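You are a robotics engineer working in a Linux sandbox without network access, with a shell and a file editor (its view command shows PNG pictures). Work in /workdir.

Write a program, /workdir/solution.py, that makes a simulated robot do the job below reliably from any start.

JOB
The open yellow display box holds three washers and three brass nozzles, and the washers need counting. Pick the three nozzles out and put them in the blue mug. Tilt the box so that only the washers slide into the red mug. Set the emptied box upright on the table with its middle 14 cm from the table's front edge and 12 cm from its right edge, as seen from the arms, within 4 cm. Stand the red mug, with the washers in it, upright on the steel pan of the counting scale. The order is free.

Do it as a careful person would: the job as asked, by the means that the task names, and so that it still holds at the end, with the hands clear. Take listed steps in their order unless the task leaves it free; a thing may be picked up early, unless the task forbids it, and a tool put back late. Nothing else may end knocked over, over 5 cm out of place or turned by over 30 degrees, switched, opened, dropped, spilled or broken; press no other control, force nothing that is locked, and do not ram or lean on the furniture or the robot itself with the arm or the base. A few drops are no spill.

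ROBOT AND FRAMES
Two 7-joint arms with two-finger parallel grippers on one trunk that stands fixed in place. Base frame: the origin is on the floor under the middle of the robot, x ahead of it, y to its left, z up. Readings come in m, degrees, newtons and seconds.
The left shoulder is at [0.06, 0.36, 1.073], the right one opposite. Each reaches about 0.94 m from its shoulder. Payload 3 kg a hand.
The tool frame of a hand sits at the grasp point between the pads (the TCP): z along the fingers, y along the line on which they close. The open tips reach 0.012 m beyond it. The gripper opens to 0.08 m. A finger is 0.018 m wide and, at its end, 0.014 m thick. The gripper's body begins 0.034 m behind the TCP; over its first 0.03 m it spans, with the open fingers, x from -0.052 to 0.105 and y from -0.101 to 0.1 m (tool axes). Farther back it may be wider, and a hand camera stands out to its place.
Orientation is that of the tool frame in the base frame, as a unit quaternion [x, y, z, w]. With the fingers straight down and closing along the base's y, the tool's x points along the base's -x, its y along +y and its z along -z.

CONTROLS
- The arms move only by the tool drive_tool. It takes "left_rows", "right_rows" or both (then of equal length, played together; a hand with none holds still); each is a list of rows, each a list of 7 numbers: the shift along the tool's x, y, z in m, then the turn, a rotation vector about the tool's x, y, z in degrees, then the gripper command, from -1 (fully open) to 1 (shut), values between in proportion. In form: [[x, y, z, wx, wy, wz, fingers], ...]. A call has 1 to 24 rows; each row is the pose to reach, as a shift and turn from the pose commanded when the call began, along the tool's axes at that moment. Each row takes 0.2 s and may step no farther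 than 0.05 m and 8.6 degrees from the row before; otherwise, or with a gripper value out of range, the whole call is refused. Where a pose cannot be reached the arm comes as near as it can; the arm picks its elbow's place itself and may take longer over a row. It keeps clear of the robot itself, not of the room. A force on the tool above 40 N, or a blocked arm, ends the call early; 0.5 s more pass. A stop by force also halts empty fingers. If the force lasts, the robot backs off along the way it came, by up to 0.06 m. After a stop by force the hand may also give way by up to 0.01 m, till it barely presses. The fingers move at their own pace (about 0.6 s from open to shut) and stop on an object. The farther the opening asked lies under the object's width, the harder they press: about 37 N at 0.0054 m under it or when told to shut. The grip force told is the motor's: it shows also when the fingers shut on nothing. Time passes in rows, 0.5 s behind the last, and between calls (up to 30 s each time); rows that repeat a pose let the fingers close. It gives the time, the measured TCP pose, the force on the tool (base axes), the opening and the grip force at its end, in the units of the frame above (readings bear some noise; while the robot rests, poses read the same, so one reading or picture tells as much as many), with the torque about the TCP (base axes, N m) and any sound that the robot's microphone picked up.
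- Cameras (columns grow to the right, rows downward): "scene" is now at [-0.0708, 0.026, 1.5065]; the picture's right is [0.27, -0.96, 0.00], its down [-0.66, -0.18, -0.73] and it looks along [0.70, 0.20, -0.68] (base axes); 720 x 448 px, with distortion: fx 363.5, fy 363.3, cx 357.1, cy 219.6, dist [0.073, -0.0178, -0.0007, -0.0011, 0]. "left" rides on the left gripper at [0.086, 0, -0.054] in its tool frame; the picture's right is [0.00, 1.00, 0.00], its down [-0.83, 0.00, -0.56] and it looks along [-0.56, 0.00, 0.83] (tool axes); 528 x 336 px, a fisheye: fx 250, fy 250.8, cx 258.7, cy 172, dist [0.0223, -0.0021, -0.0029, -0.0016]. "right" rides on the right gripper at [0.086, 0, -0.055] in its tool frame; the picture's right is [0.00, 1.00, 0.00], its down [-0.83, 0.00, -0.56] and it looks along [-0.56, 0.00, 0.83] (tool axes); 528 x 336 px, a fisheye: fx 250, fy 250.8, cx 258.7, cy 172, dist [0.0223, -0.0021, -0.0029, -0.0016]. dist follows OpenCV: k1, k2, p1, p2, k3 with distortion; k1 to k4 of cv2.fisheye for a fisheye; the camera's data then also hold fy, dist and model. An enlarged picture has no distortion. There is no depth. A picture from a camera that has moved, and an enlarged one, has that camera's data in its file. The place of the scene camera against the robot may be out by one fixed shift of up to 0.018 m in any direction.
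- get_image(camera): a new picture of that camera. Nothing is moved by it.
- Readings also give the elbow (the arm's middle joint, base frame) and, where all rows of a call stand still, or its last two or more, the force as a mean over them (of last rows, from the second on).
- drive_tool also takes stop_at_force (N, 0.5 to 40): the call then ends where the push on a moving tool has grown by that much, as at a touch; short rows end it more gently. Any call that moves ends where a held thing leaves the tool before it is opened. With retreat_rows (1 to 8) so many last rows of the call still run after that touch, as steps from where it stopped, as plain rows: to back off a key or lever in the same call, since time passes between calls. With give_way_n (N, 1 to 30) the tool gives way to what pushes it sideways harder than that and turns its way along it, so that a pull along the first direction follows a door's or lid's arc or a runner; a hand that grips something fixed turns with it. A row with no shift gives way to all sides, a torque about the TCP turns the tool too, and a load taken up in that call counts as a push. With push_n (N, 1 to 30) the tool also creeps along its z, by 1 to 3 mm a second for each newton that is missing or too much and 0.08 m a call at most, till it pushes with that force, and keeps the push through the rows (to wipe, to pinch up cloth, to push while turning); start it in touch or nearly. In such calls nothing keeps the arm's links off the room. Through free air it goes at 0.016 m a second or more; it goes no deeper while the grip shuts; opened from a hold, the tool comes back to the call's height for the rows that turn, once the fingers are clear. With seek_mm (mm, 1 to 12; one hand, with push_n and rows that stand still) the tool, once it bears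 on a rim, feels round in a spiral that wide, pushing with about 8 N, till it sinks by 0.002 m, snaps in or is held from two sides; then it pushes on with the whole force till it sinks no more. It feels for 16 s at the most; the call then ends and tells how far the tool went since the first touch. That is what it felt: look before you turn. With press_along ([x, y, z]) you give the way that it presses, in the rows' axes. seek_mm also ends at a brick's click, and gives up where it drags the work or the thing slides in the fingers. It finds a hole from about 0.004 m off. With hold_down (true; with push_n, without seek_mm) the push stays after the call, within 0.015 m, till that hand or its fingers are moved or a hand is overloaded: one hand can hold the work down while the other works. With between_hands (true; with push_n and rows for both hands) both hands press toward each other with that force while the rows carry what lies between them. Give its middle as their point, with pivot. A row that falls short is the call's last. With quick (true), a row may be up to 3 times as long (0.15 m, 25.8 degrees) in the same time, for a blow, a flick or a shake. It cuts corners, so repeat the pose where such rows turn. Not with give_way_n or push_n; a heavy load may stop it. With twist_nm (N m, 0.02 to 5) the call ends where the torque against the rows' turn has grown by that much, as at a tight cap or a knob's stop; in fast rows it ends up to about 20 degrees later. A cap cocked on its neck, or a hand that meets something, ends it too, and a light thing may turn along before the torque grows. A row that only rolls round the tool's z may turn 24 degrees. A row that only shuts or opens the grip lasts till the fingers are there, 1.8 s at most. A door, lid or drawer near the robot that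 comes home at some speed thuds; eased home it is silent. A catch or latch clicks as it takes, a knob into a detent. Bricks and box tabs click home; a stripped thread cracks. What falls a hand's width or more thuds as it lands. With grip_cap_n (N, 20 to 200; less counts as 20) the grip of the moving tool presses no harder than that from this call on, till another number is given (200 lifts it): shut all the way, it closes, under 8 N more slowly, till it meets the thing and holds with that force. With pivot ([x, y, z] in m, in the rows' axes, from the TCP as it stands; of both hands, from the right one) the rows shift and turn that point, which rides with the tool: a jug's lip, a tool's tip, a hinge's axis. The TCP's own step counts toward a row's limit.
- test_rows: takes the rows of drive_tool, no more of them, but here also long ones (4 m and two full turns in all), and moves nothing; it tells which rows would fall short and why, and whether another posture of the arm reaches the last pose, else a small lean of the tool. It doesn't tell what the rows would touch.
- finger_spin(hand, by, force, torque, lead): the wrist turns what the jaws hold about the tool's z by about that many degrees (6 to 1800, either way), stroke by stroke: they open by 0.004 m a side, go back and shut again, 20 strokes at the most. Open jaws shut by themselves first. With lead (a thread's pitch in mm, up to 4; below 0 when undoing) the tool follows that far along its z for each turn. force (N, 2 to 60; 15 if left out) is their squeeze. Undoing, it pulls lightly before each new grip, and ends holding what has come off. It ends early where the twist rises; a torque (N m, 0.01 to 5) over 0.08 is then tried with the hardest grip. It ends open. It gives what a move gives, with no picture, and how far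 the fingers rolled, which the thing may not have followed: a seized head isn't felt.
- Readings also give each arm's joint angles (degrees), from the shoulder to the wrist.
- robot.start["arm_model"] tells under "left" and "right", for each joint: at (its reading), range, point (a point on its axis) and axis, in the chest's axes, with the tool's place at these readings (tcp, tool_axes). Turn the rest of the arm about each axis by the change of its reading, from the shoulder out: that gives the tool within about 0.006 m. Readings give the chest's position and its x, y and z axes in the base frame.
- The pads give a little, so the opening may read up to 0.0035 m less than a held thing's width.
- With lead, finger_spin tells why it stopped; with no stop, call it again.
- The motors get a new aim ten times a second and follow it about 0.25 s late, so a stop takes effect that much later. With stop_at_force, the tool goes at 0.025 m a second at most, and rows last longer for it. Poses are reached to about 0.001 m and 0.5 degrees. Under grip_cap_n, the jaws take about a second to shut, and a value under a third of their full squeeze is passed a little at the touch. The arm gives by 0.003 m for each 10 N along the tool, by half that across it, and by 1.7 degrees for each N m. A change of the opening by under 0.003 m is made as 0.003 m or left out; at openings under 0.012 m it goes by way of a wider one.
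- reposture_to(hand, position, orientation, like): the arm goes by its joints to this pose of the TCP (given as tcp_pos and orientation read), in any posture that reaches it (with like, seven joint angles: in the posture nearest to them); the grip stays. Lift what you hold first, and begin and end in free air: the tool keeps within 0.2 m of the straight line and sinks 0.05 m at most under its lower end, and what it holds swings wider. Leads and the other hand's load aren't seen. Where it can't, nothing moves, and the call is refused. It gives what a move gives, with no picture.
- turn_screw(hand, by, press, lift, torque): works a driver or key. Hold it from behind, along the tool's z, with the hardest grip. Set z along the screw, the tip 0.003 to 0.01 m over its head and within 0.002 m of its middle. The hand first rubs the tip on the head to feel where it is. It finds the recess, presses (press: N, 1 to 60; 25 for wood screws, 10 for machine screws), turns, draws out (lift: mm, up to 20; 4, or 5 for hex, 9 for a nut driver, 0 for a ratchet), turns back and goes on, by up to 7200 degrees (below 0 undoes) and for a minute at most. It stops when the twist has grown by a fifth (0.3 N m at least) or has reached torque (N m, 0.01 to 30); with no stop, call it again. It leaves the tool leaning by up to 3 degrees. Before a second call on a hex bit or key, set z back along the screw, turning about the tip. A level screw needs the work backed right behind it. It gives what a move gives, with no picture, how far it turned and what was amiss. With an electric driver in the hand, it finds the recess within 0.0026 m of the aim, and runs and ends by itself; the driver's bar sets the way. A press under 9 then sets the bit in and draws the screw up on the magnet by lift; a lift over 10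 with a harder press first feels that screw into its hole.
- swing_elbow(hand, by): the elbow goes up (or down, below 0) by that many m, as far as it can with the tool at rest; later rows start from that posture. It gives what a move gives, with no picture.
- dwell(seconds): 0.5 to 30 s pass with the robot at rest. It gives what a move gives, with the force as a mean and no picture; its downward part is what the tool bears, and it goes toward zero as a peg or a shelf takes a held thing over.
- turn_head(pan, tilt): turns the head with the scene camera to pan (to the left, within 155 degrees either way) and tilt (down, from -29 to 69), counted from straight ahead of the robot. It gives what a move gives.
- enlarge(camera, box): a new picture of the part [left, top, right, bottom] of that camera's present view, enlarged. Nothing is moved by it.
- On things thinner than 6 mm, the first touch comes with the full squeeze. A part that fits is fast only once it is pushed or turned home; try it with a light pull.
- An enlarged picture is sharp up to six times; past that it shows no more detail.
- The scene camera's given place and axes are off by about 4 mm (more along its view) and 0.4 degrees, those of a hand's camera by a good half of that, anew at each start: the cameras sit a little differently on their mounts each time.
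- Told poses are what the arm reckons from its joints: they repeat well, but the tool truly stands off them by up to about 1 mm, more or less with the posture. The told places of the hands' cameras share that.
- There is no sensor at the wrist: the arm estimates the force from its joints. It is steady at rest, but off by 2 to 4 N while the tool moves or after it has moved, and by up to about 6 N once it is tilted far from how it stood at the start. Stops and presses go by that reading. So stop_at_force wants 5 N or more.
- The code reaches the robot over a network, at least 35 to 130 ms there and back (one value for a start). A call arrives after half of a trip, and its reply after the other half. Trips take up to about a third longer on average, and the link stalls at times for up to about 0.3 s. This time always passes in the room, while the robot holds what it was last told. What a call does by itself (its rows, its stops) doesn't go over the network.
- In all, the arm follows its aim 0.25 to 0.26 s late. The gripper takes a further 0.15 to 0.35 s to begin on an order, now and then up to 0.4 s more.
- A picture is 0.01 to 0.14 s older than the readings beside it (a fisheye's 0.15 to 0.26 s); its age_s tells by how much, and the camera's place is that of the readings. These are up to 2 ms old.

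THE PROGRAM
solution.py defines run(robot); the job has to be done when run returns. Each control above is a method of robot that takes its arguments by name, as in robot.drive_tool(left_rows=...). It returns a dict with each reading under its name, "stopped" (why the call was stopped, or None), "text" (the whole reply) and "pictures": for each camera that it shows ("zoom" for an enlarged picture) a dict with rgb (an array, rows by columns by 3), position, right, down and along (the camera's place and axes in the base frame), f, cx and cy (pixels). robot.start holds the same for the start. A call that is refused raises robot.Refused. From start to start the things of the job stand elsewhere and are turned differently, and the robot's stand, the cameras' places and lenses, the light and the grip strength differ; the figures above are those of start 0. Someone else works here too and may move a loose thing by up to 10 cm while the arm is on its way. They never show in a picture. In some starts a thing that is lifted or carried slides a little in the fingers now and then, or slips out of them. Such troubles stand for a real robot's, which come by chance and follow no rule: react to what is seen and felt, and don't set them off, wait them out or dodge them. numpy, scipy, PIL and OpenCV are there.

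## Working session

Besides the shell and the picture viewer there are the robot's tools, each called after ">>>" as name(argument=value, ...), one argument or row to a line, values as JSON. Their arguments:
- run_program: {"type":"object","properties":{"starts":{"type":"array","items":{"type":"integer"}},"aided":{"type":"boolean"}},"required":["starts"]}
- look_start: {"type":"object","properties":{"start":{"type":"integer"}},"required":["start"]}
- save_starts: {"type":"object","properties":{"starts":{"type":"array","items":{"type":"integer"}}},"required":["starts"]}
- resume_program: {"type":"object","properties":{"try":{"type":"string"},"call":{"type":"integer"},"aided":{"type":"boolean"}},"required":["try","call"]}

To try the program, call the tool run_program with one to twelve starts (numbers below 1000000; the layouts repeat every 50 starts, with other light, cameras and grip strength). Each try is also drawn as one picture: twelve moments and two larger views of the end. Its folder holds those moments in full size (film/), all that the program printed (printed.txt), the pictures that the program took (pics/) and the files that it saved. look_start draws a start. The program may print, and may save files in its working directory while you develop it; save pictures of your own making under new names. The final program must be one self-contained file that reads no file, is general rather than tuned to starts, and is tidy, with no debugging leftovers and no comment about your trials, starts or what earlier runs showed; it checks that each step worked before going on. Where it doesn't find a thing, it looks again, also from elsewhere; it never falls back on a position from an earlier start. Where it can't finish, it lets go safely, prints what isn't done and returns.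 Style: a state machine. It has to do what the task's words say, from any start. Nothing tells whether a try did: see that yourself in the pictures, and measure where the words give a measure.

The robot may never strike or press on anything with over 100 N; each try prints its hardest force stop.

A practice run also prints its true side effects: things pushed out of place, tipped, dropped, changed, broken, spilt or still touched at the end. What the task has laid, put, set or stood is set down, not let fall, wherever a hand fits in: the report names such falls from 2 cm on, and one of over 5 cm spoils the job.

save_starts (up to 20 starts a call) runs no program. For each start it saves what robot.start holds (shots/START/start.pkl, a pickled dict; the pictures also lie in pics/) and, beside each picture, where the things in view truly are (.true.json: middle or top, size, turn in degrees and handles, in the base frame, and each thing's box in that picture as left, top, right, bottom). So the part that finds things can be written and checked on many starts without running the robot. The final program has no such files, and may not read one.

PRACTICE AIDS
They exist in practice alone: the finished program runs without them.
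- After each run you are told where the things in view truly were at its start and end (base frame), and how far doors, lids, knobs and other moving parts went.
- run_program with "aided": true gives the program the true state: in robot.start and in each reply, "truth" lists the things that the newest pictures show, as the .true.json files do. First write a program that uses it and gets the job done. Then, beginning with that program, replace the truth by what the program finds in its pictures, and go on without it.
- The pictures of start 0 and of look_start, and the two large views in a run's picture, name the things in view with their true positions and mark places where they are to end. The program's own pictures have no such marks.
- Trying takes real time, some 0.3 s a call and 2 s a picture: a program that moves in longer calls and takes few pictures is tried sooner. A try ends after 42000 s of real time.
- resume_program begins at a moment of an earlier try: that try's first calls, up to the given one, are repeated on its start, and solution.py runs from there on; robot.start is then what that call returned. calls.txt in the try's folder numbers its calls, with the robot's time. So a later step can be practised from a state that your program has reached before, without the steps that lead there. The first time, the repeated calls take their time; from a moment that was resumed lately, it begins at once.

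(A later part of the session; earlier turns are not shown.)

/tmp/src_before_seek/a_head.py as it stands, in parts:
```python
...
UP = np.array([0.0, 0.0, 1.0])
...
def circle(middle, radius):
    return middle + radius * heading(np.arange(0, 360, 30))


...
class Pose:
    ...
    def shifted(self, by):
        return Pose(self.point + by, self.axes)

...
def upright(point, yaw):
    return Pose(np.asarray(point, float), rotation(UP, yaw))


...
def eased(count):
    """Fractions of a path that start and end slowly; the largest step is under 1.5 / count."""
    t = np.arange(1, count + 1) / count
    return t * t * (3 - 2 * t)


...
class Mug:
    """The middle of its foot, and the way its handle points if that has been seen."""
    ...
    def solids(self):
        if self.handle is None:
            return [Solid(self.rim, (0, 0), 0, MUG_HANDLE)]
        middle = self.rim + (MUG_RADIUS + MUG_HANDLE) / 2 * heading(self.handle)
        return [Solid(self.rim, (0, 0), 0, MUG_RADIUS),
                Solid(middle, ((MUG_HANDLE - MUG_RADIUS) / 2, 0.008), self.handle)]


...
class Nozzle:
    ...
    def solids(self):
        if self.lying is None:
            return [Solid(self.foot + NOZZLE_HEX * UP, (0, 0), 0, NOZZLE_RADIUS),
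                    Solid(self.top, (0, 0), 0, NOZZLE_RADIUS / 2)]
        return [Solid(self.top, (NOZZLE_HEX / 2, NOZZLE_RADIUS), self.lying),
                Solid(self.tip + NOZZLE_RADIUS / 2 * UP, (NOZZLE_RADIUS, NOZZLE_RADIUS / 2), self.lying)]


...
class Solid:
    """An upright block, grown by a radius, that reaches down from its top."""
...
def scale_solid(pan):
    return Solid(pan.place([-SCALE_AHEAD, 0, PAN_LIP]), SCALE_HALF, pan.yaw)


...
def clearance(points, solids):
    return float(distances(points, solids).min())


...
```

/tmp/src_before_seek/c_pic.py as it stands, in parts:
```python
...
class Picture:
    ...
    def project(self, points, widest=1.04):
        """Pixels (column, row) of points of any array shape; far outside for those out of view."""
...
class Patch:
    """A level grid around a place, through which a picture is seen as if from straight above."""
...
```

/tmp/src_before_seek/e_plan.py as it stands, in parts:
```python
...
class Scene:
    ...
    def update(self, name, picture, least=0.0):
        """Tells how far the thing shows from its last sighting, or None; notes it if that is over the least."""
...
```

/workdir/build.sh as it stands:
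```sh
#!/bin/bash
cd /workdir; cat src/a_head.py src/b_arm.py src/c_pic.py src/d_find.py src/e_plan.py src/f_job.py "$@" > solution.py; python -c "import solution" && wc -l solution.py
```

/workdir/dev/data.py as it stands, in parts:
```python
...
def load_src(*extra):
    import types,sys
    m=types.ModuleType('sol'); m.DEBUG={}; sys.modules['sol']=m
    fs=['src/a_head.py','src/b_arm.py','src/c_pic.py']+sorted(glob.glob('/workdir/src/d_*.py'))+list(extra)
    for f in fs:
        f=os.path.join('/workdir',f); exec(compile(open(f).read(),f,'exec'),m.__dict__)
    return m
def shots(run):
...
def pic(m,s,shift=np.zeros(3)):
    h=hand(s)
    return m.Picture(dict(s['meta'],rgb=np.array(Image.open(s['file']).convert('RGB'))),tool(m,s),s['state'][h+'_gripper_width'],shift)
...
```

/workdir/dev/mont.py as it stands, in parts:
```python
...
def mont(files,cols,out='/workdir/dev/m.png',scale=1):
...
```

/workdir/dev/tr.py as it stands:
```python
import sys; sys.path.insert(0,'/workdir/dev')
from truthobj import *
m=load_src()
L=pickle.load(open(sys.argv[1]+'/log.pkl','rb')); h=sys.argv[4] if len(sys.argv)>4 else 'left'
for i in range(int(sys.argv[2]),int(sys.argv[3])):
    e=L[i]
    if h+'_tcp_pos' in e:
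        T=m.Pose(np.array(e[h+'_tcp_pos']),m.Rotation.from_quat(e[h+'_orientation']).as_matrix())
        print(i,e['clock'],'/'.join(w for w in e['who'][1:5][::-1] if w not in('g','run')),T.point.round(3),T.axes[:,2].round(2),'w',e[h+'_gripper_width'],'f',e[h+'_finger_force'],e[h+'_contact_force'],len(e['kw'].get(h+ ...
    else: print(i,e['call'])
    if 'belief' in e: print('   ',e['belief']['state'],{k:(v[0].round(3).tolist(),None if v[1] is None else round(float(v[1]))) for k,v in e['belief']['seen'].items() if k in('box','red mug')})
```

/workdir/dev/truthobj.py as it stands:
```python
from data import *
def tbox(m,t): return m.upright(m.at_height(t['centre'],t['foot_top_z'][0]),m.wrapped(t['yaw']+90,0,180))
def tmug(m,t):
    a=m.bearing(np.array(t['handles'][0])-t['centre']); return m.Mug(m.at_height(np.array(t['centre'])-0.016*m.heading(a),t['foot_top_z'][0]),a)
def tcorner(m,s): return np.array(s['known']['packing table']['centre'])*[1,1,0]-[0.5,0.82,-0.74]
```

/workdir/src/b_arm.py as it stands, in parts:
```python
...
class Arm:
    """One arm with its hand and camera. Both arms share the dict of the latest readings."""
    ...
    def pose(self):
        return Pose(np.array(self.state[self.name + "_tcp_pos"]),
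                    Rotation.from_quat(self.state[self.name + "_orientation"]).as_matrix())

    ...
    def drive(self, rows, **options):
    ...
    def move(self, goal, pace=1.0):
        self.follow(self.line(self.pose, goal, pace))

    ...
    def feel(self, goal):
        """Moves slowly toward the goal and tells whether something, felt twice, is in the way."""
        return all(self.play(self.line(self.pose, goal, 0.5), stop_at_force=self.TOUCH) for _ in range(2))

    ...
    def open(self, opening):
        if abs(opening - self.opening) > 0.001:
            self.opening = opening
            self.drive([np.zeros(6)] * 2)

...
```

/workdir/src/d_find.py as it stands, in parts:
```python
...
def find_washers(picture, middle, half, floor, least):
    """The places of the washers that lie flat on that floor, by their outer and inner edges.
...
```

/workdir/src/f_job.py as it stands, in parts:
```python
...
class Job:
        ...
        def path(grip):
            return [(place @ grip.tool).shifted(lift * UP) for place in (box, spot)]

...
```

View /workdir/dev/m.png

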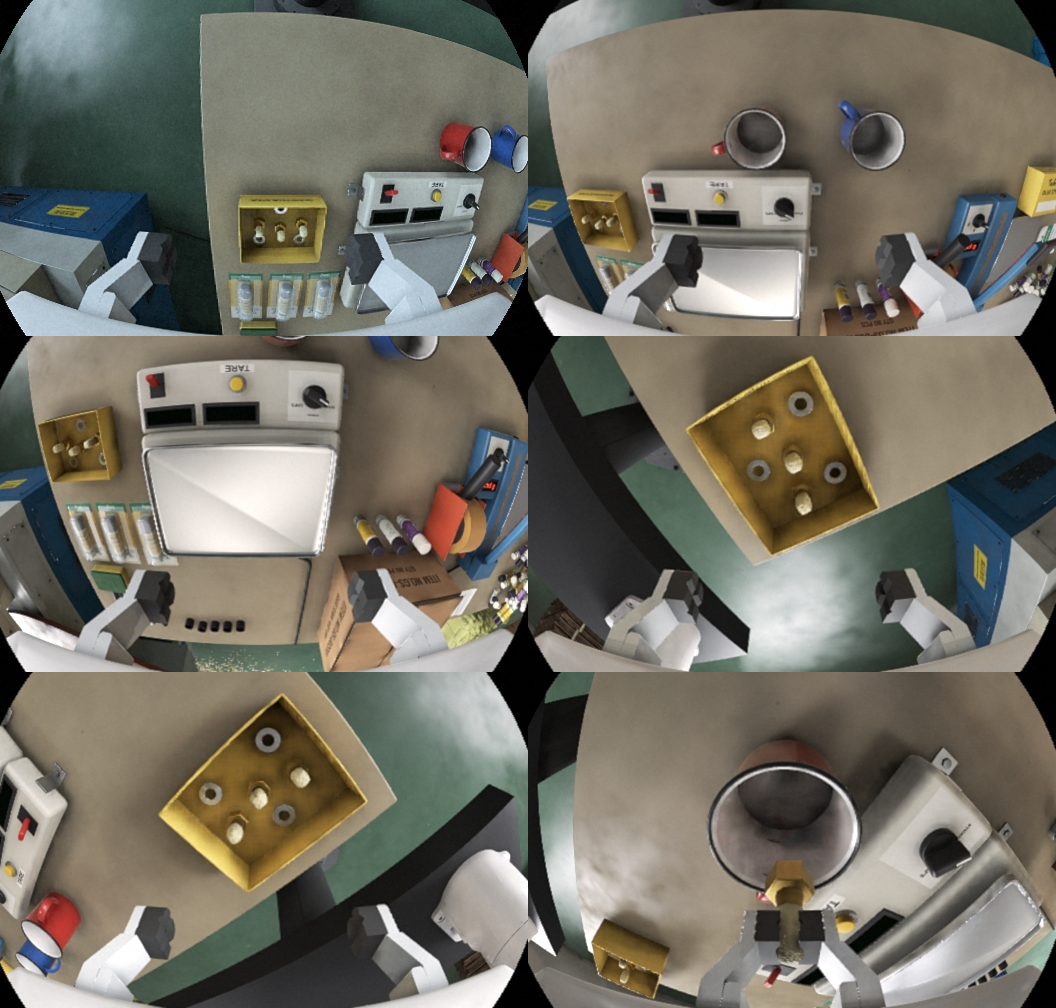

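```bash
cd /workdir && python dev/tr.py runs/030_start64 172 190; cat > dev/t_strays.py <<'E'
import sys; sys.path.insert(0,'/workdir/dev')
from data import *; from mont import mont
m=load_src(); ims=[]
def scores(*a):
    sc=[]; orig=m.Patch.best
    def best(self,*a):
        x=orig(self,*a); sc.append(round(x[1]*100)); return x
    m.Patch.best=best; w=m.find_washers(*a,-1); m.Patch.best=orig
    return sc,w
import cv2
for r in sys.argv[1:]:
    L=pickle.load(open(r+'/log.pkl','rb')); tab=[]
    for s in shots(r):
        if s['cam']!='zoom' or 'seek_washers' not in s['who']: continue
        b=next((e['belief'] for e in L[s['i']:] if 'belief' in e),None)
        z=s['meta']; mid=np.array(z['position'])+np.array(z['along'])*(0.74-z['position'][2])/z['along'][2]
        S=b['seen']; sol=[m.scale_solid(m.upright(*S['pan'])),m.Solid(S['box'][0]+.05*m.UP,m.BOX_HALF,S['box'][1])]+[x for n in('red mug','blue mug') for x in m.Mug(*S[n]).solids()]
        P=pic(m,s,b['shifts'][0]); sc,w=scores(P,mid,0.15,0.74)
        ok=[(a,p) for a,p in zip(sc,w) if m.clearance(p,sol)>.005]; tab.append(max([0]+[a for a,p in ok]))
        if tab[-1]>30:
            im=np.array(Image.open(s['file']).convert('RGB'))
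            for a,p in ok:
                if a>30: cv2.circle(im,tuple(int(v) for v in P.project(p)),28,(255,0,255),1); print('  ',s['i'],a,p.round(3))
            ims.append(cv2.resize(im,(400,400)))
    print(r,tab)
if ims: mont(ims,3)
E
python dev/t_strays.py runs/030_start5[07] runs/030_start6[48]
```

```text
172 386.7 take_box/move/follow/play [ 0.48  -0.292  0.823] [ 0.26  0.   -0.97] w 0.0261 f 0.1 [0.2, 1.7, 0.4] 3 
173 389.2 take/feel/<genexpr>/play [ 0.48  -0.291  0.78 ] [ 0.26 -0.01 -0.97] w 0.0261 f 0.1 [-1.3, 0.9, -2.1] 4 
174 391.4 bring_box_to_mug/take_box/take/take [ 0.48  -0.291  0.78 ] [ 0.26 -0.   -0.97] w 0.0026 f 31.8 [-1.3, 0.7, -2.0] 6 
175 396.0 bring_box_to_mug/follow/play [ 0.445 -0.218  0.895] [ 0.16 -0.13 -0.98] w 0.0026 f 31.8 [-2.4, 3.4, -2.6] 20 
176 400.6 bring_box_to_mug/follow/play [0.462 0.117 0.952] [-0.34  0.06 -0.94] w 0.0026 f 31.7 [-1.6, -0.4, -4.8] 20 
177 405.2 bring_box_to_mug/follow/play [0.609 0.306 0.988] [-0.07  0.61 -0.79] w 0.0026 f 31.8 [0.3, 0.1, -1.7] 20 
178 409.1 bring_box_to_mug/follow/play [0.602 0.245 1.005] [ 0.12  0.93 -0.35] w 0.0026 f 32.0 [-0.3, 1.0, -1.2] 17 
    bring_box_to_mug {'box': ([0.51, -0.218, 0.74], 0), 'red mug': ([0.623, 0.175, 0.74], 185)}
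179 410.9 empty_box/watch_red_mug/go_to_look/open [0.602 0.245 1.005] [ 0.12  0.93 -0.35] w 0.0026 f 31.6 [-0.2, 0.9, -1.0] 0 
180 414.1 go_to_look/go/follow/play [0.602 0.245 1.005] [ 0.12  0.93 -0.34] w 0.0026 f 31.6 [0.8, 1.4, -0.4] 0 
181 417.3 go_to_look/go/follow/play [0.602 0.245 1.005] [ 0.12  0.93 -0.34] w 0.0026 f 32.1 [0.7, 0.3, 1.0] 0 
182 get_image
183 enlarge
184 421.4 empty_box/follow/play [0.583 0.187 0.996] [0.13 0.99 0.  ] w 0.0026 f 32.1 [1.2, 1.3, -0.3] 15 
185 425.0 empty_box/follow/play [0.566 0.131 0.972] [0.11 0.93 0.35] w 0.0029 f 32.1 [2.0, 0.8, 1.5] 15 
186 426.6  [0.566 0.131 0.973] [0.11 0.93 0.35] w 0.0029 f 32.4 [2.1, 0.8, 1.4] 0 
    empty_box {'box': ([0.51, -0.218, 0.74], 0), 'red mug': ([0.623, 0.175, 0.74], 185)}
187 429.7 park/go/follow/play [0.566 0.131 0.973] [0.11 0.93 0.35] w 0.0029 f 31.5 [1.1, 0.6, 2.3] 0 
188 432.9 park/go/follow/play [0.566 0.131 0.973] [0.11 0.93 0.35] w 0.0029 f 31.9 [2.3, 2.2, 2.3] 0 
189 437.6 set_box_down/follow/play [0.622 0.315 0.99 ] [-0.    0.64 -0.76] w 0.0029 f 31.9 [1.1, 0.0, -1.4] 20 
runs/030_start50 [28, 0, 0, 0, 0, 0, 0, 0, 0]
   161 51 [0.71  0.302 0.74 ]
   173 35 [0.709 0.302 0.74 ]
runs/030_start57 [0, 0, 11, 51, 0, 0, 0, 35, 8]
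   213 53 [0.495 0.098 0.74 ]
   213 38 [0.496 0.101 0.74 ]
runs/030_start64 [0, 53, 0]
runs/030_start68 [0, 0, 8, 0, 10, 0, 0, 0, 3]
```

View /workdir/dev/m.png

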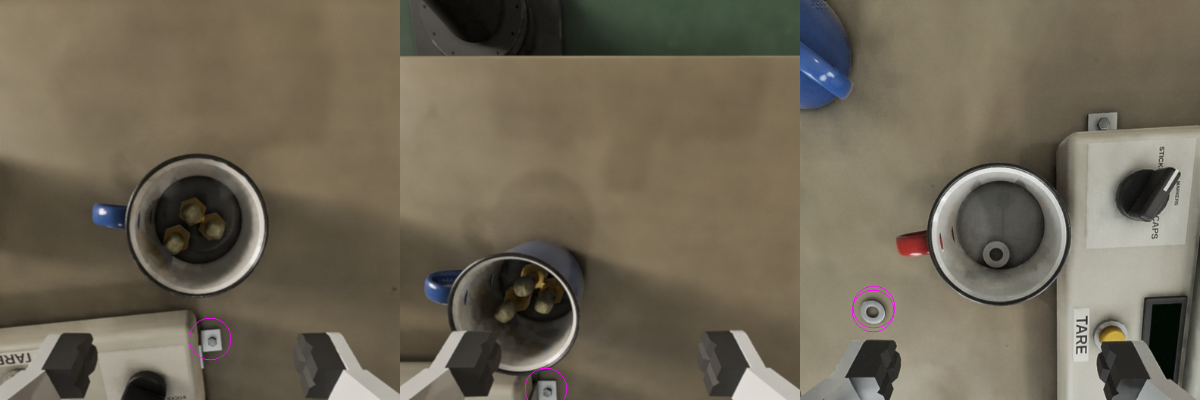

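```bash
cd /workdir && for r in 022 023 024; do echo == $r; cat runs/${r}_start35/printed.txt; tail -8 runs/${r}_start35/calls.txt; done; cat /tmp/watch2.py; python dev/tr.py runs/021_start35 111 118; python - <<'E'
import sys; sys.path.insert(0,'dev')
from data import *; from mont import mont
ims=[]
for r,n in(('runs/021_start35',116),('runs/030_start64',175)):
    A=[s for s in shots(r) if s['i']<n]
    for s in [s for s in A if s['cam']=='zoom'][-2:]+A[-1:]:
        im=Image.open(s['file']).convert('RGB'); im.thumbnail((440,400)); ims.append(np.array(im))
mont(ims,3)
E
```

```text
== 022
None [('displa', [0.513, -0.215, 0.765], 0)] []
6 [0.4841, -0.2888, 0.8722] 0.0024 ['heard: thud']
None [('displa', [0.514, -0.215, 0.855], 2)] []
11 [0.4789, -0.2841, 0.8792] 0.0024 []
None [('displa', [0.51, -0.212, 0.861], 3)] []
14 [0.4695, -0.2762, 0.8822] 0.0024 []
None [('displa', [0.505, -0.205, 0.863], 3)] []
17 [0.4568, -0.262, 0.8863] 0.0024 []
None [('displa', [0.498, -0.195, 0.865], 5)] []
21 [0.436, -0.235, 0.894] 0.0024 []
None [('displa', [0.486, -0.176, 0.87], 7)] []
119 272.9 s drive_tool
120 273.0 s get_image
121 274.1 s drive_tool
122 274.2 s get_image
123 275.5 s drive_tool
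124 275.6 s get_image
125 277.1 s drive_tool
126 277.1 s get_image
== 023
[ 0.4834 -0.2881  0.779 ] 0.0024 [('displa', [0.513, -0.214, 0.765], 0), ('washer', [0.55, -0.254, 0.745], 0), ('washer', [0.479, -0.205, 0.745], 0), ('washer', [0.553, -0.172, 0.745], 0)]
[] [1.6, -1.3, -0.5]
[ 0.4833 -0.2883  0.7811] 0.0024 [('displa', [0.513, -0.214, 0.767], 0), ('washer', [0.55, -0.254, 0.747], 0), ('washer', [0.479, -0.205, 0.747], 0), ('washer', [0.553, -0.172, 0.747], 0)]
[] [0.6, -1.8, -2.1]
[ 0.483  -0.2883  0.7868] 0.0024 [('displa', [0.513, -0.215, 0.773], 0), ('washer', [0.55, -0.254, 0.753], 0), ('washer', [0.479, -0.205, 0.753], 0), ('washer', [0.553, -0.172, 0.753], 0)]
[] [-0.2, -1.5, -1.5]
[ 0.4833 -0.2885  0.7963] 0.0024 [('displa', [0.513, -0.215, 0.782], 0), ('washer', [0.55, -0.254, 0.763], 0), ('washer', [0.479, -0.205, 0.763], 0), ('washer', [0.553, -0.172, 0.763], 0)]
[] [1.9, -0.2, -0.6]
[ 0.4831 -0.2886  0.8172] 0.0024 [('displa', [0.513, -0.215, 0.803], 0), ('washer', [0.55, -0.254, 0.783], 0), ('washer', [0.479, -0.205, 0.783], 0), ('washer', [0.553, -0.172, 0.783], 0)]
[] [1.9, -2.3, -0.7]
[ 0.4835 -0.2882  0.8468] 0.0024 [('displa', [0.513, -0.214, 0.833], 0), ('washer', [0.55, -0.254, 0.813], 0), ('washer', [0.479, -0.205, 0.813], 0)]
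[] [1.7, -1.7, -0.9]
[ 0.4838 -0.2884  0.8766] 0.0024 [('displa', [0.513, -0.215, 0.863], 0), ('washer', [0.48, -0.205, 0.843], 0)]
131 282.3 s get_image
132 282.4 s enlarge
133 283.3 s drive_tool
134 283.4 s get_image
135 283.4 s enlarge
136 284.4 s drive_tool
137 284.5 s get_image
138 284.5 s enlarge
== 024
[ 0.4834 -0.2882  0.779 ] 0.0024 [('displa', [0.513, -0.214, 0.765], 0), ('washer', [0.55, -0.254, 0.745], 0), ('washer', [0.479, -0.205, 0.745], 0), ('washer', [0.553, -0.172, 0.745], 0)]
[] [0.7, -1.7, -2.3]
[ 0.4835 -0.2892  0.8784] 0.0024 [('displa', [0.513, -0.215, 0.864], 0), ('washer', [0.479, -0.206, 0.844], 0)]
[] [1.1, -2.0, -2.0]
[ 0.484  -0.2879  0.8766] 0.0024 [('displa', [0.513, -0.214, 0.862], 0), ('washer', [0.479, -0.205, 0.843], 0)]
[] [0.7, -1.8, -0.6]
[ 0.4841 -0.2894  0.8786] 0.0024 [('displa', [0.513, -0.215, 0.864], 1), ('washer', [0.479, -0.206, 0.844], 1)]
[] [0.0, -2.2, -1.1]
[ 0.4829 -0.2888  0.8789] 0.0024 [('displa', [0.513, -0.215, 0.865], 0), ('washer', [0.479, -0.205, 0.845], 0)]
129 290.3 s drive_tool
130 290.3 s get_image
131 290.4 s enlarge
132 293.3 s drive_tool
133 295.3 s drive_tool
134 295.4 s get_image
135 295.4 s enlarge
136 298.6 s drive_tool


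def run(robot):
    import pickle
    base = pickle.load(open('/workdir/shots/35/start.pkl', 'rb'))
    for k in ('arm_model', 'chest position', 'chest axes'): robot.start.setdefault(k, base[k])
    job = Job(robot); L, R = job.left, job.right
    L.opening = 0.0
    def show():
        robot.get_image(camera='right'); r = robot.enlarge(camera='right', box=[170, 60, 360, 250])
        print(L.pose.point.round(4), L.width, [(t['name'][:6], t['centre'], t.get('tilt')) for t in r.get('truth') or [] if t['name'] in ('washer', 'display box')])
    R.go(R.easiest(view_pose(np.array([0.513, -0.215, 0.77]), yaw, 0.25, 42) for yaw in (140, 125, 155, 110)))
    show()
    rows = pickle.load(open('/tmp/rows35.pkl', 'rb'))[0]['left_rows']
    for k in range(4):
        top = L.pose
        r = robot.drive_tool(left_rows=rows[:7]); L.state.update(r)
        print([l for l in r['text'].split('\n') if 'heard' in l], r['left_contact_force']); show()
        L.move(top, 0.3)
111 263.4 take_box/go/follow/play [ 0.483 -0.287  0.85 ] [ 0.25 -0.   -0.97] w 0.0255 f 0.1 [1.2, -1.6, -1.0] 17 
112 get_image
113 264.7 take_box/move/follow/play [ 0.484 -0.289  0.824] [ 0.26  0.   -0.97] w 0.0255 f 0.1 [1.5, -1.5, -0.1] 3 
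114 267.3 take/feel/<genexpr>/play [ 0.483 -0.288  0.779] [ 0.26  0.   -0.97] w 0.0255 f 0.0 [0.9, -2.4, -0.1] 5 
115 269.5 bring_box_to_mug/take_box/take/take [ 0.483 -0.288  0.779] [ 0.26  0.   -0.97] w 0.0024 f 34.0 [1.0, -2.2, -0.3] 6 
116 274.2 bring_box_to_mug/follow/play [ 0.436 -0.235  0.894] [ 0.16 -0.12 -0.98] w 0.0024 f 34.3 [0.6, -2.6, -1.3] 21 
117 279.0 bring_box_to_mug/follow/play [0.419 0.02  0.947] [-0.32  0.06 -0.95] w 0.0024 f 33.9 [0.7, 0.0, -2.1] 21 
```

View /workdir/dev/m.png

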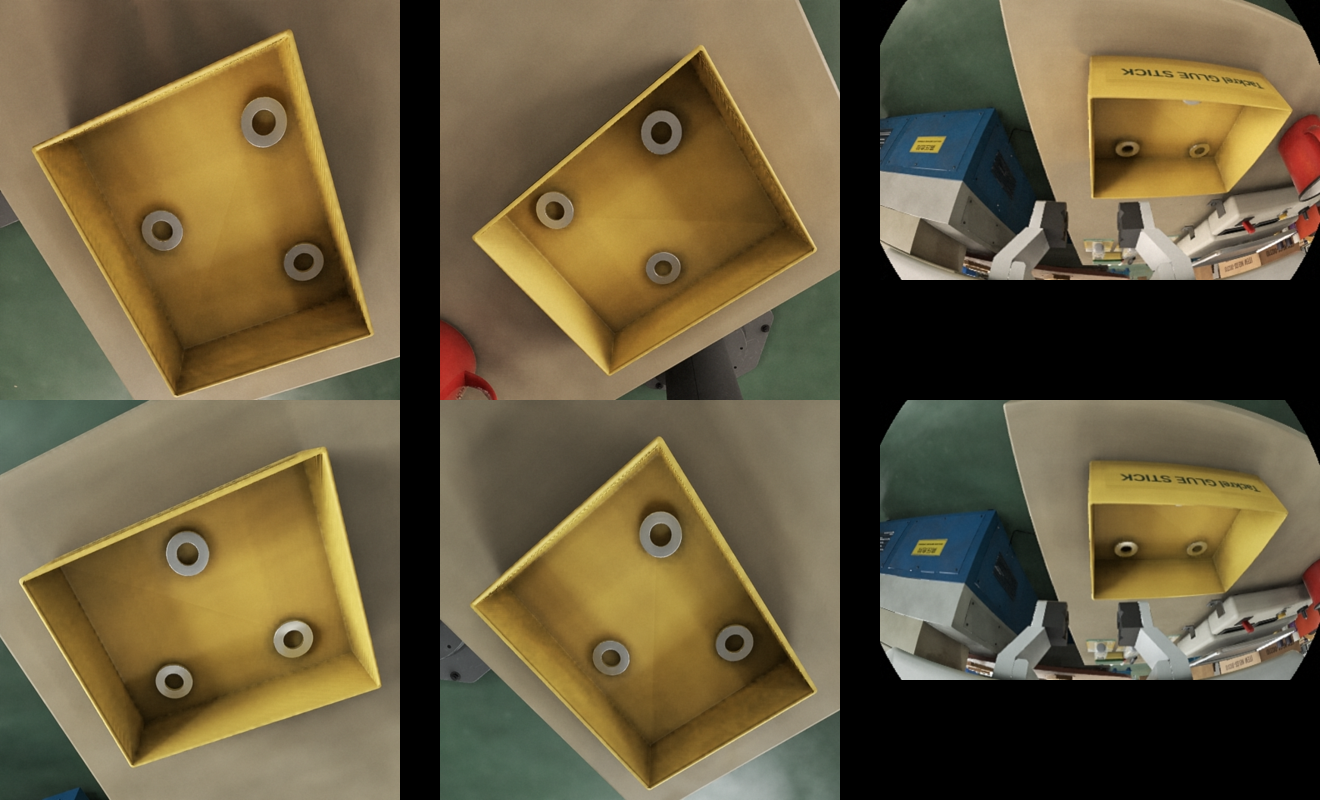

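```bash
cd /workdir && sed -n 170,177p runs/030_start64/calls.txt; python - <<'E'
import pickle,numpy as np
L=pickle.load(open('runs/030_start64/log.pkl','rb'))
print(np.round(L[175]['kw']['left_rows'],4)[:10]); print(L[174]['kw'], L[174]['left_joint angles'], L[175]['left_joint angles'])
pickle.dump(L[175]['kw']['left_rows'],open('/tmp/rows64.pkl','wb'))
import glob
# all first lifts of the pour: thud or not
for r in sorted(glob.glob('runs/*/log.pkl')):
    L=pickle.load(open(r,'rb'))
    for i,e in enumerate(L):
        if e['call']=='drive_tool' and 'bring_box_to_mug' in e['who'] and 'take' in e['who'] and 'feel' not in e['who'] and i+1<len(L):
            th=[j-i for j in range(i,min(i+5,len(L))) if 'thud' in L[j]['text'] and 'bring_box_to_mug' in L[j]['who']]
            print(r[5:-8].replace('_start','/'),np.round(e['left_tcp_pos'][:2],2),round(e['left_finger_force']),th or '',end=' | ')
E
```

```text
170 385.3 s drive_tool
171 385.4 s get_image
172 386.7 s drive_tool
173 389.2 s drive_tool
174 391.4 s drive_tool
175 396.0 s drive_tool
176 400.6 s drive_tool
177 405.2 s drive_tool
[[-1.4000e-03 -1.0000e-04 -5.3000e-03 -8.6000e-03  9.7000e-03  6.8000e-03
   1.0000e+00]
 [-5.1000e-03 -2.0000e-04 -1.8800e-02 -3.0800e-02  3.4700e-02  2.4200e-02
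   1.0000e+00]
 [-1.0000e-02 -4.0000e-04 -3.7400e-02 -6.1100e-02  6.8900e-02  4.8000e-02
   1.0000e+00]
 [-1.5500e-02 -6.0000e-04 -5.7600e-02 -9.4200e-02  1.0610e-01  7.3900e-02
   1.0000e+00]
 [-2.0500e-02 -8.0000e-04 -7.6100e-02 -1.2460e-01  1.4020e-01  9.7700e-02
   1.0000e+00]
 [-2.4100e-02 -1.0000e-03 -8.9700e-02 -1.4680e-01  1.6520e-01  1.1520e-01
   1.0000e+00]
 [-2.5500e-02 -1.0000e-03 -9.4900e-02 -1.5550e-01  1.7480e-01  1.2190e-01
   1.0000e+00]
 [-2.5300e-02 -6.0000e-04 -9.5100e-02 -9.6600e-02  2.0330e-01  2.3220e-01
   1.0000e+00]
 [-2.4600e-02  8.0000e-04 -9.5700e-02  7.7100e-02  2.8770e-01  5.5810e-01
   1.0000e+00]
 [-2.3500e-02  3.0000e-03 -9.6600e-02  3.6060e-01  4.2720e-01  1.0926e+00
   1.0000e+00]]
{'left_rows': [[0.0, 0.0, 0.0, 0.0, 0.0, 0.0, 1.0], [0.0, 0.0, 0.0, 0.0, 0.0, 0.0, 1.0], [0.0, 0.0, 0.0, 0.0, 0.0, 0.0, 1.0], [0.0, 0.0, 0.0, 0.0, 0.0, 0.0, 1.0], [0.0, 0.0, 0.0, 0.0, 0.0, 0.0, 1.0], [0.0, 0.0, 0.0, 0.0, 0.0, 0.0, 1.0]], 'grip_cap_n': 40} [-87.0, -77.1, 125.4, 68.1, 51.5, 51.7, 41.0] [-75.5, -50.9, 123.7, 99.3, 52.0, 46.8, 10.4]
011/0 [ 0.6  -0.14] 37  | 011/1 [ 0.53 -0.09] 30  | 012/2 [ 0.52 -0.15] 41  | 012/3 [ 0.4 -0.1] 35  | 012/4 [ 0.57 -0.15] 37  | 012/5 [ 0.4  -0.15] 26  | 012/6 [ 0.36 -0.15] 26  | 012/7 [ 0.58 -0.15] 30  | 013/10 [ 0.4  -0.15] 21 [2] | 013/10 [ 0.41 -0.15] 21  | 013/8 [ 0.43 -0.22] 41  | 013/8 [ 0.4 -0.1] 41  | 013/9 [ 0.4  -0.14] 39  | 013/9 [ 0.4  -0.14] 39  | 014/11 [ 0.35 -0.15] 43  | 015/21 [ 0.56 -0.06] 31  | 015/22 [ 0.51 -0.26] 20  | 015/23 [ 0.57 -0.14] 26  | 015/24 [ 0.49 -0.11] 43  | 015/25 [ 0.57 -0.14] 43  | 015/27 [ 0.41 -0.2 ] 39  | 016/22 [ 0.51 -0.26] 20  | 016/25 [ 0.57 -0.15] 43  | 016/26 [ 0.55 -0.15] 41  | 017/28 [ 0.41 -0.15] 26  | 017/29 [ 0.49 -0.12] 38  | 017/30 [ 0.48 -0.13] 31  | 017/31 [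 0.43 -0.15] 26  | 017/32 [ 0.51 -0.11] 38  | 017/33 [ 0.41 -0.2 ] 28  | 018/29 [ 0.52 -0.15] 39  | 019/29 [ 0.49 -0.12] 40  | 020/32 [ 0.51 -0.11] 38  | 020/32 [ 0.51 -0.1 ] 38  | 021/30 [ 0.46 -0.17] 32  | 021/34 [ 0.43 -0.15] 26  | 021/35 [ 0.48 -0.29] 34 [1] | 021/36 [ 0.55 -0.22] 32  | 021/37 [ 0.46 -0.22] 20  | 021/38 [ 0.4 -0.2] 32  | 021/39 [ 0.51 -0.09] 43  | 026/32 [ 0.51 -0.11] 38  | 027/32 [ 0.6  -0.14] 38  | 028/32 [ 0.6  -0.14] 38  | 029/32 [ 0.48 -0.14] 38  | 029/32 [ 0.48 -0.13] 38  | 030/50 [ 0.59 -0.15] 42  | 030/53 [ 0.41 -0.1 ] 36  | 030/57 [ 0.56 -0.15] 22  | 030/64 [ 0.48 -0.29] 32 [1] | 030/64 [ 0.48 -0.19] 32  | 030/68 [ 0.35 -0.15] 33  | 030/72 [ 0.51 -0.27] 41  | 030/85 [ 0.48 -0.28] 36  | 
```

```bash
cd /workdir && cat > /tmp/cycle.py <<'E'


def run(robot):
    import pickle
    base = pickle.load(open('/workdir/shots/14/start.pkl', 'rb'))
    for k in ('arm_model', 'chest position', 'chest axes'): robot.start.setdefault(k, base[k])
    rows = pickle.load(open('/tmp/rows64.pkl', 'rb'))
    st = dict(robot.start); L = Arm(robot, "left", st); L.opening = 0.026
    low = L.pose
    for k in range(10):
        L.opening = 0.0
        L.drive([np.zeros(6)] * 6, grip_cap_n=40)
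        a0, t0 = L.angles, st['clock']
        r = robot.drive_tool(left_rows=rows[:8]); st.update(r)
        p = robot.get_image(camera='left')
        print(k, [l for l in r['text'].split('\n') if 'heard' in l], round(st['clock'] - t0, 2), a0, L.angles,
              [(t['name'][:3], t['centre'], t.get('tilt')) for t in p.get('truth') or [] if t['name'] in ('washer', 'display box')])
        L.move(low.shifted(0.02 * UP), 0.5); L.feel(low.shifted(-0.01 * UP)); L.open(0.026)
        L.move(low.shifted(0.07 * UP)); robot.dwell(seconds=5); L.move(low, 0.5)
E
./build.sh /tmp/cycle.py
```

```text
1562 solution.py
```

>>> resume_program(
  try="030_start64",
  call=173,
  aided=true,
)

```text
start 64: the program ran to its end; ended at 583 s after 100 calls; force stops 0; side effects: none; picture: runs/031_start64/film.png
truly, at the start (base frame, m): glue nozzle middle [0.775, -0.17, 0.766], turned 90.0 degrees; enamel mug middle [0.484, 0.308, 0.78], turned -40.0 degrees; glue nozzle middle [0.785, -0.21, 0.766], turned 90.0 degrees; glue nozzle middle [0.775, -0.25, 0.766], turned 90.0 degrees; display box middle [0.78, -0.21, 0.765], turned -90.0 degrees; enamel mug middle [0.607, 0.173, 0.78], turned -176.0 degrees; washer middle [0.815, -0.17, 0.745], turned 90.0 degrees; packing table middle [0.9, 0.47, 0.37], turned 90.0 degrees; scale pan top [0.875, 0.09, 0.82], turned -90.0 degrees; counting scale article dial middle [0.72, 0.195, 0.801], turned to 0.0 degrees (shut 0.0, open 120.0); counting scale tare button middle [0.704, 0.09, 0.796], slid to -0.0 (shut 0.0, open 0.004); counting scale power switch middle [0.69, -0.025, 0.804], turned to -0.0 degrees (shut 0.0, open 56.0)
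truly, at the end (base frame, m): glue nozzle middle [0.48, 0.329, 0.766], turned -154.0 degrees; enamel mug middle [0.483, 0.308, 0.78], turned -40.0 degrees; glue nozzle middle [0.484, 0.301, 0.766], turned 103.0 degrees; display box middle [0.507, -0.217, 0.765], turned -90.0 degrees; enamel mug middle [0.607, 0.173, 0.78], turned -176.0 degrees; washer middle [0.55, -0.245, 0.745], turned 120.0 degrees; washer middle [0.488, -0.165, 0.745], turned -138.0 degrees; washer middle [0.513, -0.188, 0.745], turned 54.0 degrees; packing table middle [0.9, 0.47, 0.37], turned 90.0 degrees; scale pan top [0.875, 0.09, 0.82], turned -90.0 degrees; counting scale power switch middle [0.69, -0.025, 0.804], turned to -0.0 degrees (shut 0.0, open 56.0); counting scale tare button middle [0.704, 0.09, 0.796], slid to -0.0 (shut 0.0, open 0.004)
truly, parts that move: counting scale article dial turns from 0 (shut) to 120 (open) degrees: 0 at the start, 0 to 0 on the way, 0 at the end; counting scale tare button slides from 0 (shut) to 4 (open) mm: -0 at the start, -0 to -0 on the way, -0 at the end; counting scale power switch turns from 0 (shut) to 56 (open) degrees: -0 at the start, -0 to -0 on the way, -0 at the end; counting scale pan slides from 0 (shut) to 16 (open) mm: 1.5 at the start, 1.5 to 1.5 on the way, 1.5 at the end; bag sealer time dial turns from 0 (shut) to 140 (open) degrees: 0 at the start, 0 to 0 on the way, 0 at the end
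0 [] 2.2 [-87.  -77.1 125.4  68.1  51.5  51.7  41. ] [-84.6 -68.  121.8  71.4  46.9  58.3  40.4] [('dis', [0.508, -0.218, 0.859], 4), ('was', [0.512, -0.189, 0.839], 176)]
1 [] 2.2 [-87.1 -77.2 125.4  67.8  51.6  52.2  41. ] [-84.  -69.  120.3  71.4  49.   58.7  39.6] [('dis', [0.509, -0.218, 0.863], 0), ('was', [0.515, -0.189, 0.843], 180)]
2 [] 2.1 [-86.6 -78.3 123.8  67.5  53.2  52.6  40.9] [-83.2 -70.  118.8  71.5  50.6  59.   39.7] [('dis', [0.508, -0.218, 0.862], 1), ('was', [0.514, -0.189, 0.842], 179)]
3 [] 2.2 [-86.  -78.9 122.7  67.7  54.6  53.3  40.5] [-82.7 -70.7 117.6  71.5  51.8  59.6  39.2] [('dis', [0.508, -0.218, 0.862], 0), ('was', [0.514, -0.188, 0.842], 180)]
4 [] 2.2 [-85.7 -79.4 121.8  67.5  55.9  53.7  40.1] [-82.5 -71.2 116.8  71.5  52.9  60.1  38.3] [('dis', [0.508, -0.218, 0.863], 0), ('was', [0.514, -0.188, 0.843], 180)]
5 [] 2.2 [-85.4 -79.9 121.   67.5  56.9  54.1  39.6] [-82.7 -71.9 116.1  70.6  53.8  61.2  38.4] [('dis', [0.508, -0.219, 0.863], 0), ('was', [0.513, -0.189, 0.843], 180)]
6 [] 2.2 [-84.9 -80.2 120.3  67.9  57.7  54.3  39.2] [-81.7 -72.  115.4  71.8  54.7  60.6  37.3] [('dis', [0.507, -0.218, 0.863], 0), ('was', [0.514, -0.189, 0.843], 180)]
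7 [] 2.2 [-84.9 -80.7 119.7  67.4  58.3  54.8  39.2] [-81.7 -72.7 114.7  71.2  55.3  61.1  37.9] [('dis', [0.507, -0.218, 0.862], 0), ('was', [0.513, -0.189, 0.842], 180)]
8 [] 2.2 [-84.5 -80.9 119.3  67.8  59.1  54.8  38.8] [-81.2 -72.8 114.3  71.9  56.1  61.   37.4] [('dis', [0.507, -0.217, 0.863], 1), ('was', [0.513, -0.189, 0.842], 179)]
9 [] 2.1 [-84.5 -81.4 118.8  67.6  59.5  54.8  38.7] [-81.1 -73.3 113.9  71.8  56.5  60.9  37.3] [('dis', [0.508, -0.218, 0.862], 1), ('was', [0.513, -0.189, 0.842], 179)]
```

```bash
cd /workdir && cat > /tmp/cycle.py <<'E'


def run(robot):
    import pickle
    base = pickle.load(open('/workdir/shots/14/start.pkl', 'rb'))
    for k in ('arm_model', 'chest position', 'chest axes'): robot.start.setdefault(k, base[k])
    st = dict(robot.start); L = Arm(robot, "left", st); L.opening = 0.026
    low = L.pose
    def show(r):
        p = robot.get_image(camera='left')
        print(st['clock'], [l for l in r['text'].split('\n') if 'heard' in l], L.pose.point.round(4), L.width, st['left_contact_force'],
              [(t['name'][:3], t['centre'], t.get('tilt')) for t in p.get('truth') or [] if t['name'] in ('washer', 'display box')])
    L.opening = 0.0
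    L.drive([np.zeros(6)] * 6, grip_cap_n=40)
    up = low.axes.T @ UP
    r = robot.drive_tool(left_rows=[[*(0.098 * t * up), 0, 0, 0, 1] for t in eased(22)]); st.update(r); show(r)
    r = robot.dwell(seconds=5); st.update(r); show(r)
    L.move(low.shifted(0.02 * UP), 0.5); L.feel(low.shifted(-0.01 * UP)); L.open(0.026)
    L.move(low.shifted(0.1 * UP)); show(r)
E
./build.sh /tmp/cycle.py
```

```text
1562 solution.py
```

>>> resume_program(
  try="030_start64",
  call=173,
  aided=true,
)

```text
start 64: the program ran to its end; ended at 410 s after 11 calls; force stops 0; side effects: none; picture: runs/032_start64/film.png
truly, at the start (base frame, m): glue nozzle middle [0.775, -0.17, 0.766], turned 90.0 degrees; enamel mug middle [0.484, 0.308, 0.78], turned -40.0 degrees; glue nozzle middle [0.785, -0.21, 0.766], turned 90.0 degrees; glue nozzle middle [0.775, -0.25, 0.766], turned 90.0 degrees; display box middle [0.78, -0.21, 0.765], turned -90.0 degrees; enamel mug middle [0.607, 0.173, 0.78], turned -176.0 degrees; washer middle [0.815, -0.17, 0.745], turned 90.0 degrees; packing table middle [0.9, 0.47, 0.37], turned 90.0 degrees; scale pan top [0.875, 0.09, 0.82], turned -90.0 degrees; counting scale article dial middle [0.72, 0.195, 0.801], turned to 0.0 degrees (shut 0.0, open 120.0); counting scale tare button middle [0.704, 0.09, 0.796], slid to -0.0 (shut 0.0, open 0.004); counting scale power switch middle [0.69, -0.025, 0.804], turned to -0.0 degrees (shut 0.0, open 56.0)
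truly, at the end (base frame, m): glue nozzle middle [0.48, 0.329, 0.766], turned -154.0 degrees; enamel mug middle [0.483, 0.308, 0.78], turned -40.0 degrees; display box middle [0.509, -0.218, 0.765], turned -90.0 degrees; enamel mug middle [0.607, 0.173, 0.78], turned -176.0 degrees; washer middle [0.543, -0.258, 0.745], turned 90.0 degrees; washer middle [0.473, -0.218, 0.745], turned 90.0 degrees; washer middle [0.544, -0.178, 0.745], turned 90.0 degrees; packing table middle [0.9, 0.47, 0.37], turned 90.0 degrees; scale pan top [0.875, 0.09, 0.82], turned -90.0 degrees; counting scale power switch middle [0.69, -0.025, 0.804], turned to -0.0 degrees (shut 0.0, open 56.0); counting scale tare button middle [0.704, 0.09, 0.796], slid to -0.0 (shut 0.0, open 0.004)
truly, parts that move: counting scale article dial turns from 0 (shut) to 120 (open) degrees: 0 at the start, 0 to 0 on the way, 0 at the end; counting scale tare button slides from 0 (shut) to 4 (open) mm: -0 at the start, -0 to -0 on the way, -0 at the end; counting scale power switch turns from 0 (shut) to 56 (open) degrees: -0 at the start, -0 to -0 on the way, -0 at the end
396.4 [] [ 0.4799 -0.2912  0.8781] 0.0026 [-3.2, 2.2, -2.7] [('dis', [0.509, -0.218, 0.863], 1), ('was', [0.474, -0.219, 0.843], 1), ('was', [0.544, -0.179, 0.843], 1)]
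402.1 [] [ 0.4798 -0.2912  0.8779] 0.0026 [-3.3, 2.2, -2.6] [('dis', [0.509, -0.218, 0.863], 1), ('was', [0.474, -0.219, 0.843], 1), ('was', [0.544, -0.179, 0.842], 1)]
410.1 [] [ 0.4801 -0.2902  0.8799] 0.0255 [-1.8, 1.1, -3.1] [('dis', [0.509, -0.218, 0.765], 0), ('was', [0.543, -0.258, 0.745], 0), ('was', [0.473, -0.218, 0.745], 0), ('was', [0.544, -0.178, 0.745], 0)]
```

```bash
cd /workdir && sed -i 's/eased(22)/eased(13)/' /tmp/cycle.py && ./build.sh /tmp/cycle.py
```

```text
1562 solution.py
```

>>> resume_program(
  try="030_start64",
  call=173,
  aided=true,
)

```text
start 64: the program ran to its end; ended at 408 s after 11 calls; force stops 0; side effects: none; picture: runs/033_start64/film.png
truly, at the start (base frame, m): glue nozzle middle [0.775, -0.17, 0.766], turned 90.0 degrees; enamel mug middle [0.484, 0.308, 0.78], turned -40.0 degrees; glue nozzle middle [0.785, -0.21, 0.766], turned 90.0 degrees; glue nozzle middle [0.775, -0.25, 0.766], turned 90.0 degrees; display box middle [0.78, -0.21, 0.765], turned -90.0 degrees; enamel mug middle [0.607, 0.173, 0.78], turned -176.0 degrees; washer middle [0.815, -0.17, 0.745], turned 90.0 degrees; packing table middle [0.9, 0.47, 0.37], turned 90.0 degrees; scale pan top [0.875, 0.09, 0.82], turned -90.0 degrees; counting scale article dial middle [0.72, 0.195, 0.801], turned to 0.0 degrees (shut 0.0, open 120.0); counting scale tare button middle [0.704, 0.09, 0.796], slid to -0.0 (shut 0.0, open 0.004); counting scale power switch middle [0.69, -0.025, 0.804], turned to -0.0 degrees (shut 0.0, open 56.0)
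truly, at the end (base frame, m): glue nozzle middle [0.48, 0.329, 0.766], turned -154.0 degrees; enamel mug middle [0.483, 0.308, 0.78], turned -40.0 degrees; display box middle [0.509, -0.218, 0.765], turned -90.0 degrees; enamel mug middle [0.607, 0.173, 0.78], turned -176.0 degrees; washer middle [0.544, -0.258, 0.745], turned 90.0 degrees; washer middle [0.474, -0.218, 0.745], turned 90.0 degrees; washer middle [0.544, -0.178, 0.745], turned 90.0 degrees; packing table middle [0.9, 0.47, 0.37], turned 90.0 degrees; scale pan top [0.875, 0.09, 0.82], turned -90.0 degrees; counting scale power switch middle [0.69, -0.025, 0.804], turned to -0.0 degrees (shut 0.0, open 56.0)
truly, parts that move: counting scale article dial turns from 0 (shut) to 120 (open) degrees: 0 at the start, 0 to 0 on the way, 0 at the end; counting scale tare button slides from 0 (shut) to 4 (open) mm: -0 at the start, -0 to -0 on the way, -0 at the end; counting scale power switch turns from 0 (shut) to 56 (open) degrees: -0 at the start, -0 to -0 on the way, -0 at the end
394.6 [] [ 0.4793 -0.2914  0.8781] 0.0026 [-0.9, 0.3, -4.1] [('dis', [0.508, -0.218, 0.863], 1), ('was', [0.473, -0.219, 0.843], 1), ('was', [0.543, -0.179, 0.843], 1)]
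400.2 [] [ 0.4793 -0.2913  0.8779] 0.0026 [-1.0, 0.3, -4.1] [('dis', [0.508, -0.218, 0.862], 1), ('was', [0.473, -0.219, 0.843], 1), ('was', [0.543, -0.179, 0.842], 1)]
408.2 [] [ 0.4796 -0.2912  0.8794] 0.0255 [-2.6, 1.6, -2.8] [('dis', [0.509, -0.218, 0.765], 0), ('was', [0.544, -0.258, 0.745], 0), ('was', [0.474, -0.218, 0.745], 0), ('was', [0.544, -0.178, 0.745], 0)]
```

```bash
cd /workdir && sed -i 's/eased(13)/eased(7)/' /tmp/cycle.py && ./build.sh /tmp/cycle.py
```

```text
1562 solution.py
```

>>> resume_program(
  try="030_start64",
  call=173,
  aided=true,
)

```text
start 64: the program ran to its end; ended at 407 s after 11 calls; force stops 0; side effects: none; picture: runs/034_start64/film.png
truly, at the start (base frame, m): glue nozzle middle [0.775, -0.17, 0.766], turned 90.0 degrees; enamel mug middle [0.484, 0.308, 0.78], turned -40.0 degrees; glue nozzle middle [0.785, -0.21, 0.766], turned 90.0 degrees; glue nozzle middle [0.775, -0.25, 0.766], turned 90.0 degrees; display box middle [0.78, -0.21, 0.765], turned -90.0 degrees; enamel mug middle [0.607, 0.173, 0.78], turned -176.0 degrees; washer middle [0.815, -0.17, 0.745], turned 90.0 degrees; packing table middle [0.9, 0.47, 0.37], turned 90.0 degrees; scale pan top [0.875, 0.09, 0.82], turned -90.0 degrees; counting scale article dial middle [0.72, 0.195, 0.801], turned to 0.0 degrees (shut 0.0, open 120.0); counting scale tare button middle [0.704, 0.09, 0.796], slid to -0.0 (shut 0.0, open 0.004); counting scale power switch middle [0.69, -0.025, 0.804], turned to -0.0 degrees (shut 0.0, open 56.0)
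truly, at the end (base frame, m): glue nozzle middle [0.48, 0.329, 0.766], turned -154.0 degrees; enamel mug middle [0.483, 0.308, 0.78], turned -40.0 degrees; display box middle [0.508, -0.217, 0.765], turned -90.0 degrees; enamel mug middle [0.607, 0.173, 0.78], turned -176.0 degrees; washer middle [0.543, -0.258, 0.745], turned 90.0 degrees; washer middle [0.473, -0.218, 0.745], turned 90.0 degrees; washer middle [0.544, -0.178, 0.745], turned 90.0 degrees; packing table middle [0.9, 0.47, 0.37], turned 90.0 degrees; scale pan top [0.875, 0.09, 0.82], turned -90.0 degrees; counting scale power switch middle [0.69, -0.025, 0.804], turned to -0.0 degrees (shut 0.0, open 56.0)
truly, parts that move: counting scale article dial turns from 0 (shut) to 120 (open) degrees: 0 at the start, 0 to 0 on the way, 0 at the end; counting scale tare button slides from 0 (shut) to 4 (open) mm: -0 at the start, -0 to -0 on the way, -0 at the end; counting scale power switch turns from 0 (shut) to 56 (open) degrees: -0 at the start, -0 to -0 on the way, -0 at the end
393.4 [] [ 0.4794 -0.2916  0.8782] 0.0026 [-1.3, 1.4, -3.1] [('dis', [0.508, -0.219, 0.863], 1), ('was', [0.473, -0.219, 0.843], 1), ('was', [0.544, -0.179, 0.843], 1)]
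399.0 [] [ 0.4795 -0.2916  0.8778] 0.0026 [-1.3, 1.2, -3.1] [('dis', [0.508, -0.219, 0.862], 1), ('was', [0.473, -0.219, 0.843], 1), ('was', [0.543, -0.179, 0.842], 1)]
407.0 [] [ 0.4795 -0.2911  0.8797] 0.0255 [-1.1, 1.1, -3.4] [('dis', [0.508, -0.217, 0.765], 0), ('was', [0.543, -0.258, 0.745], 0), ('was', [0.473, -0.218, 0.745], 0), ('was', [0.544, -0.178, 0.745], 0)]
```

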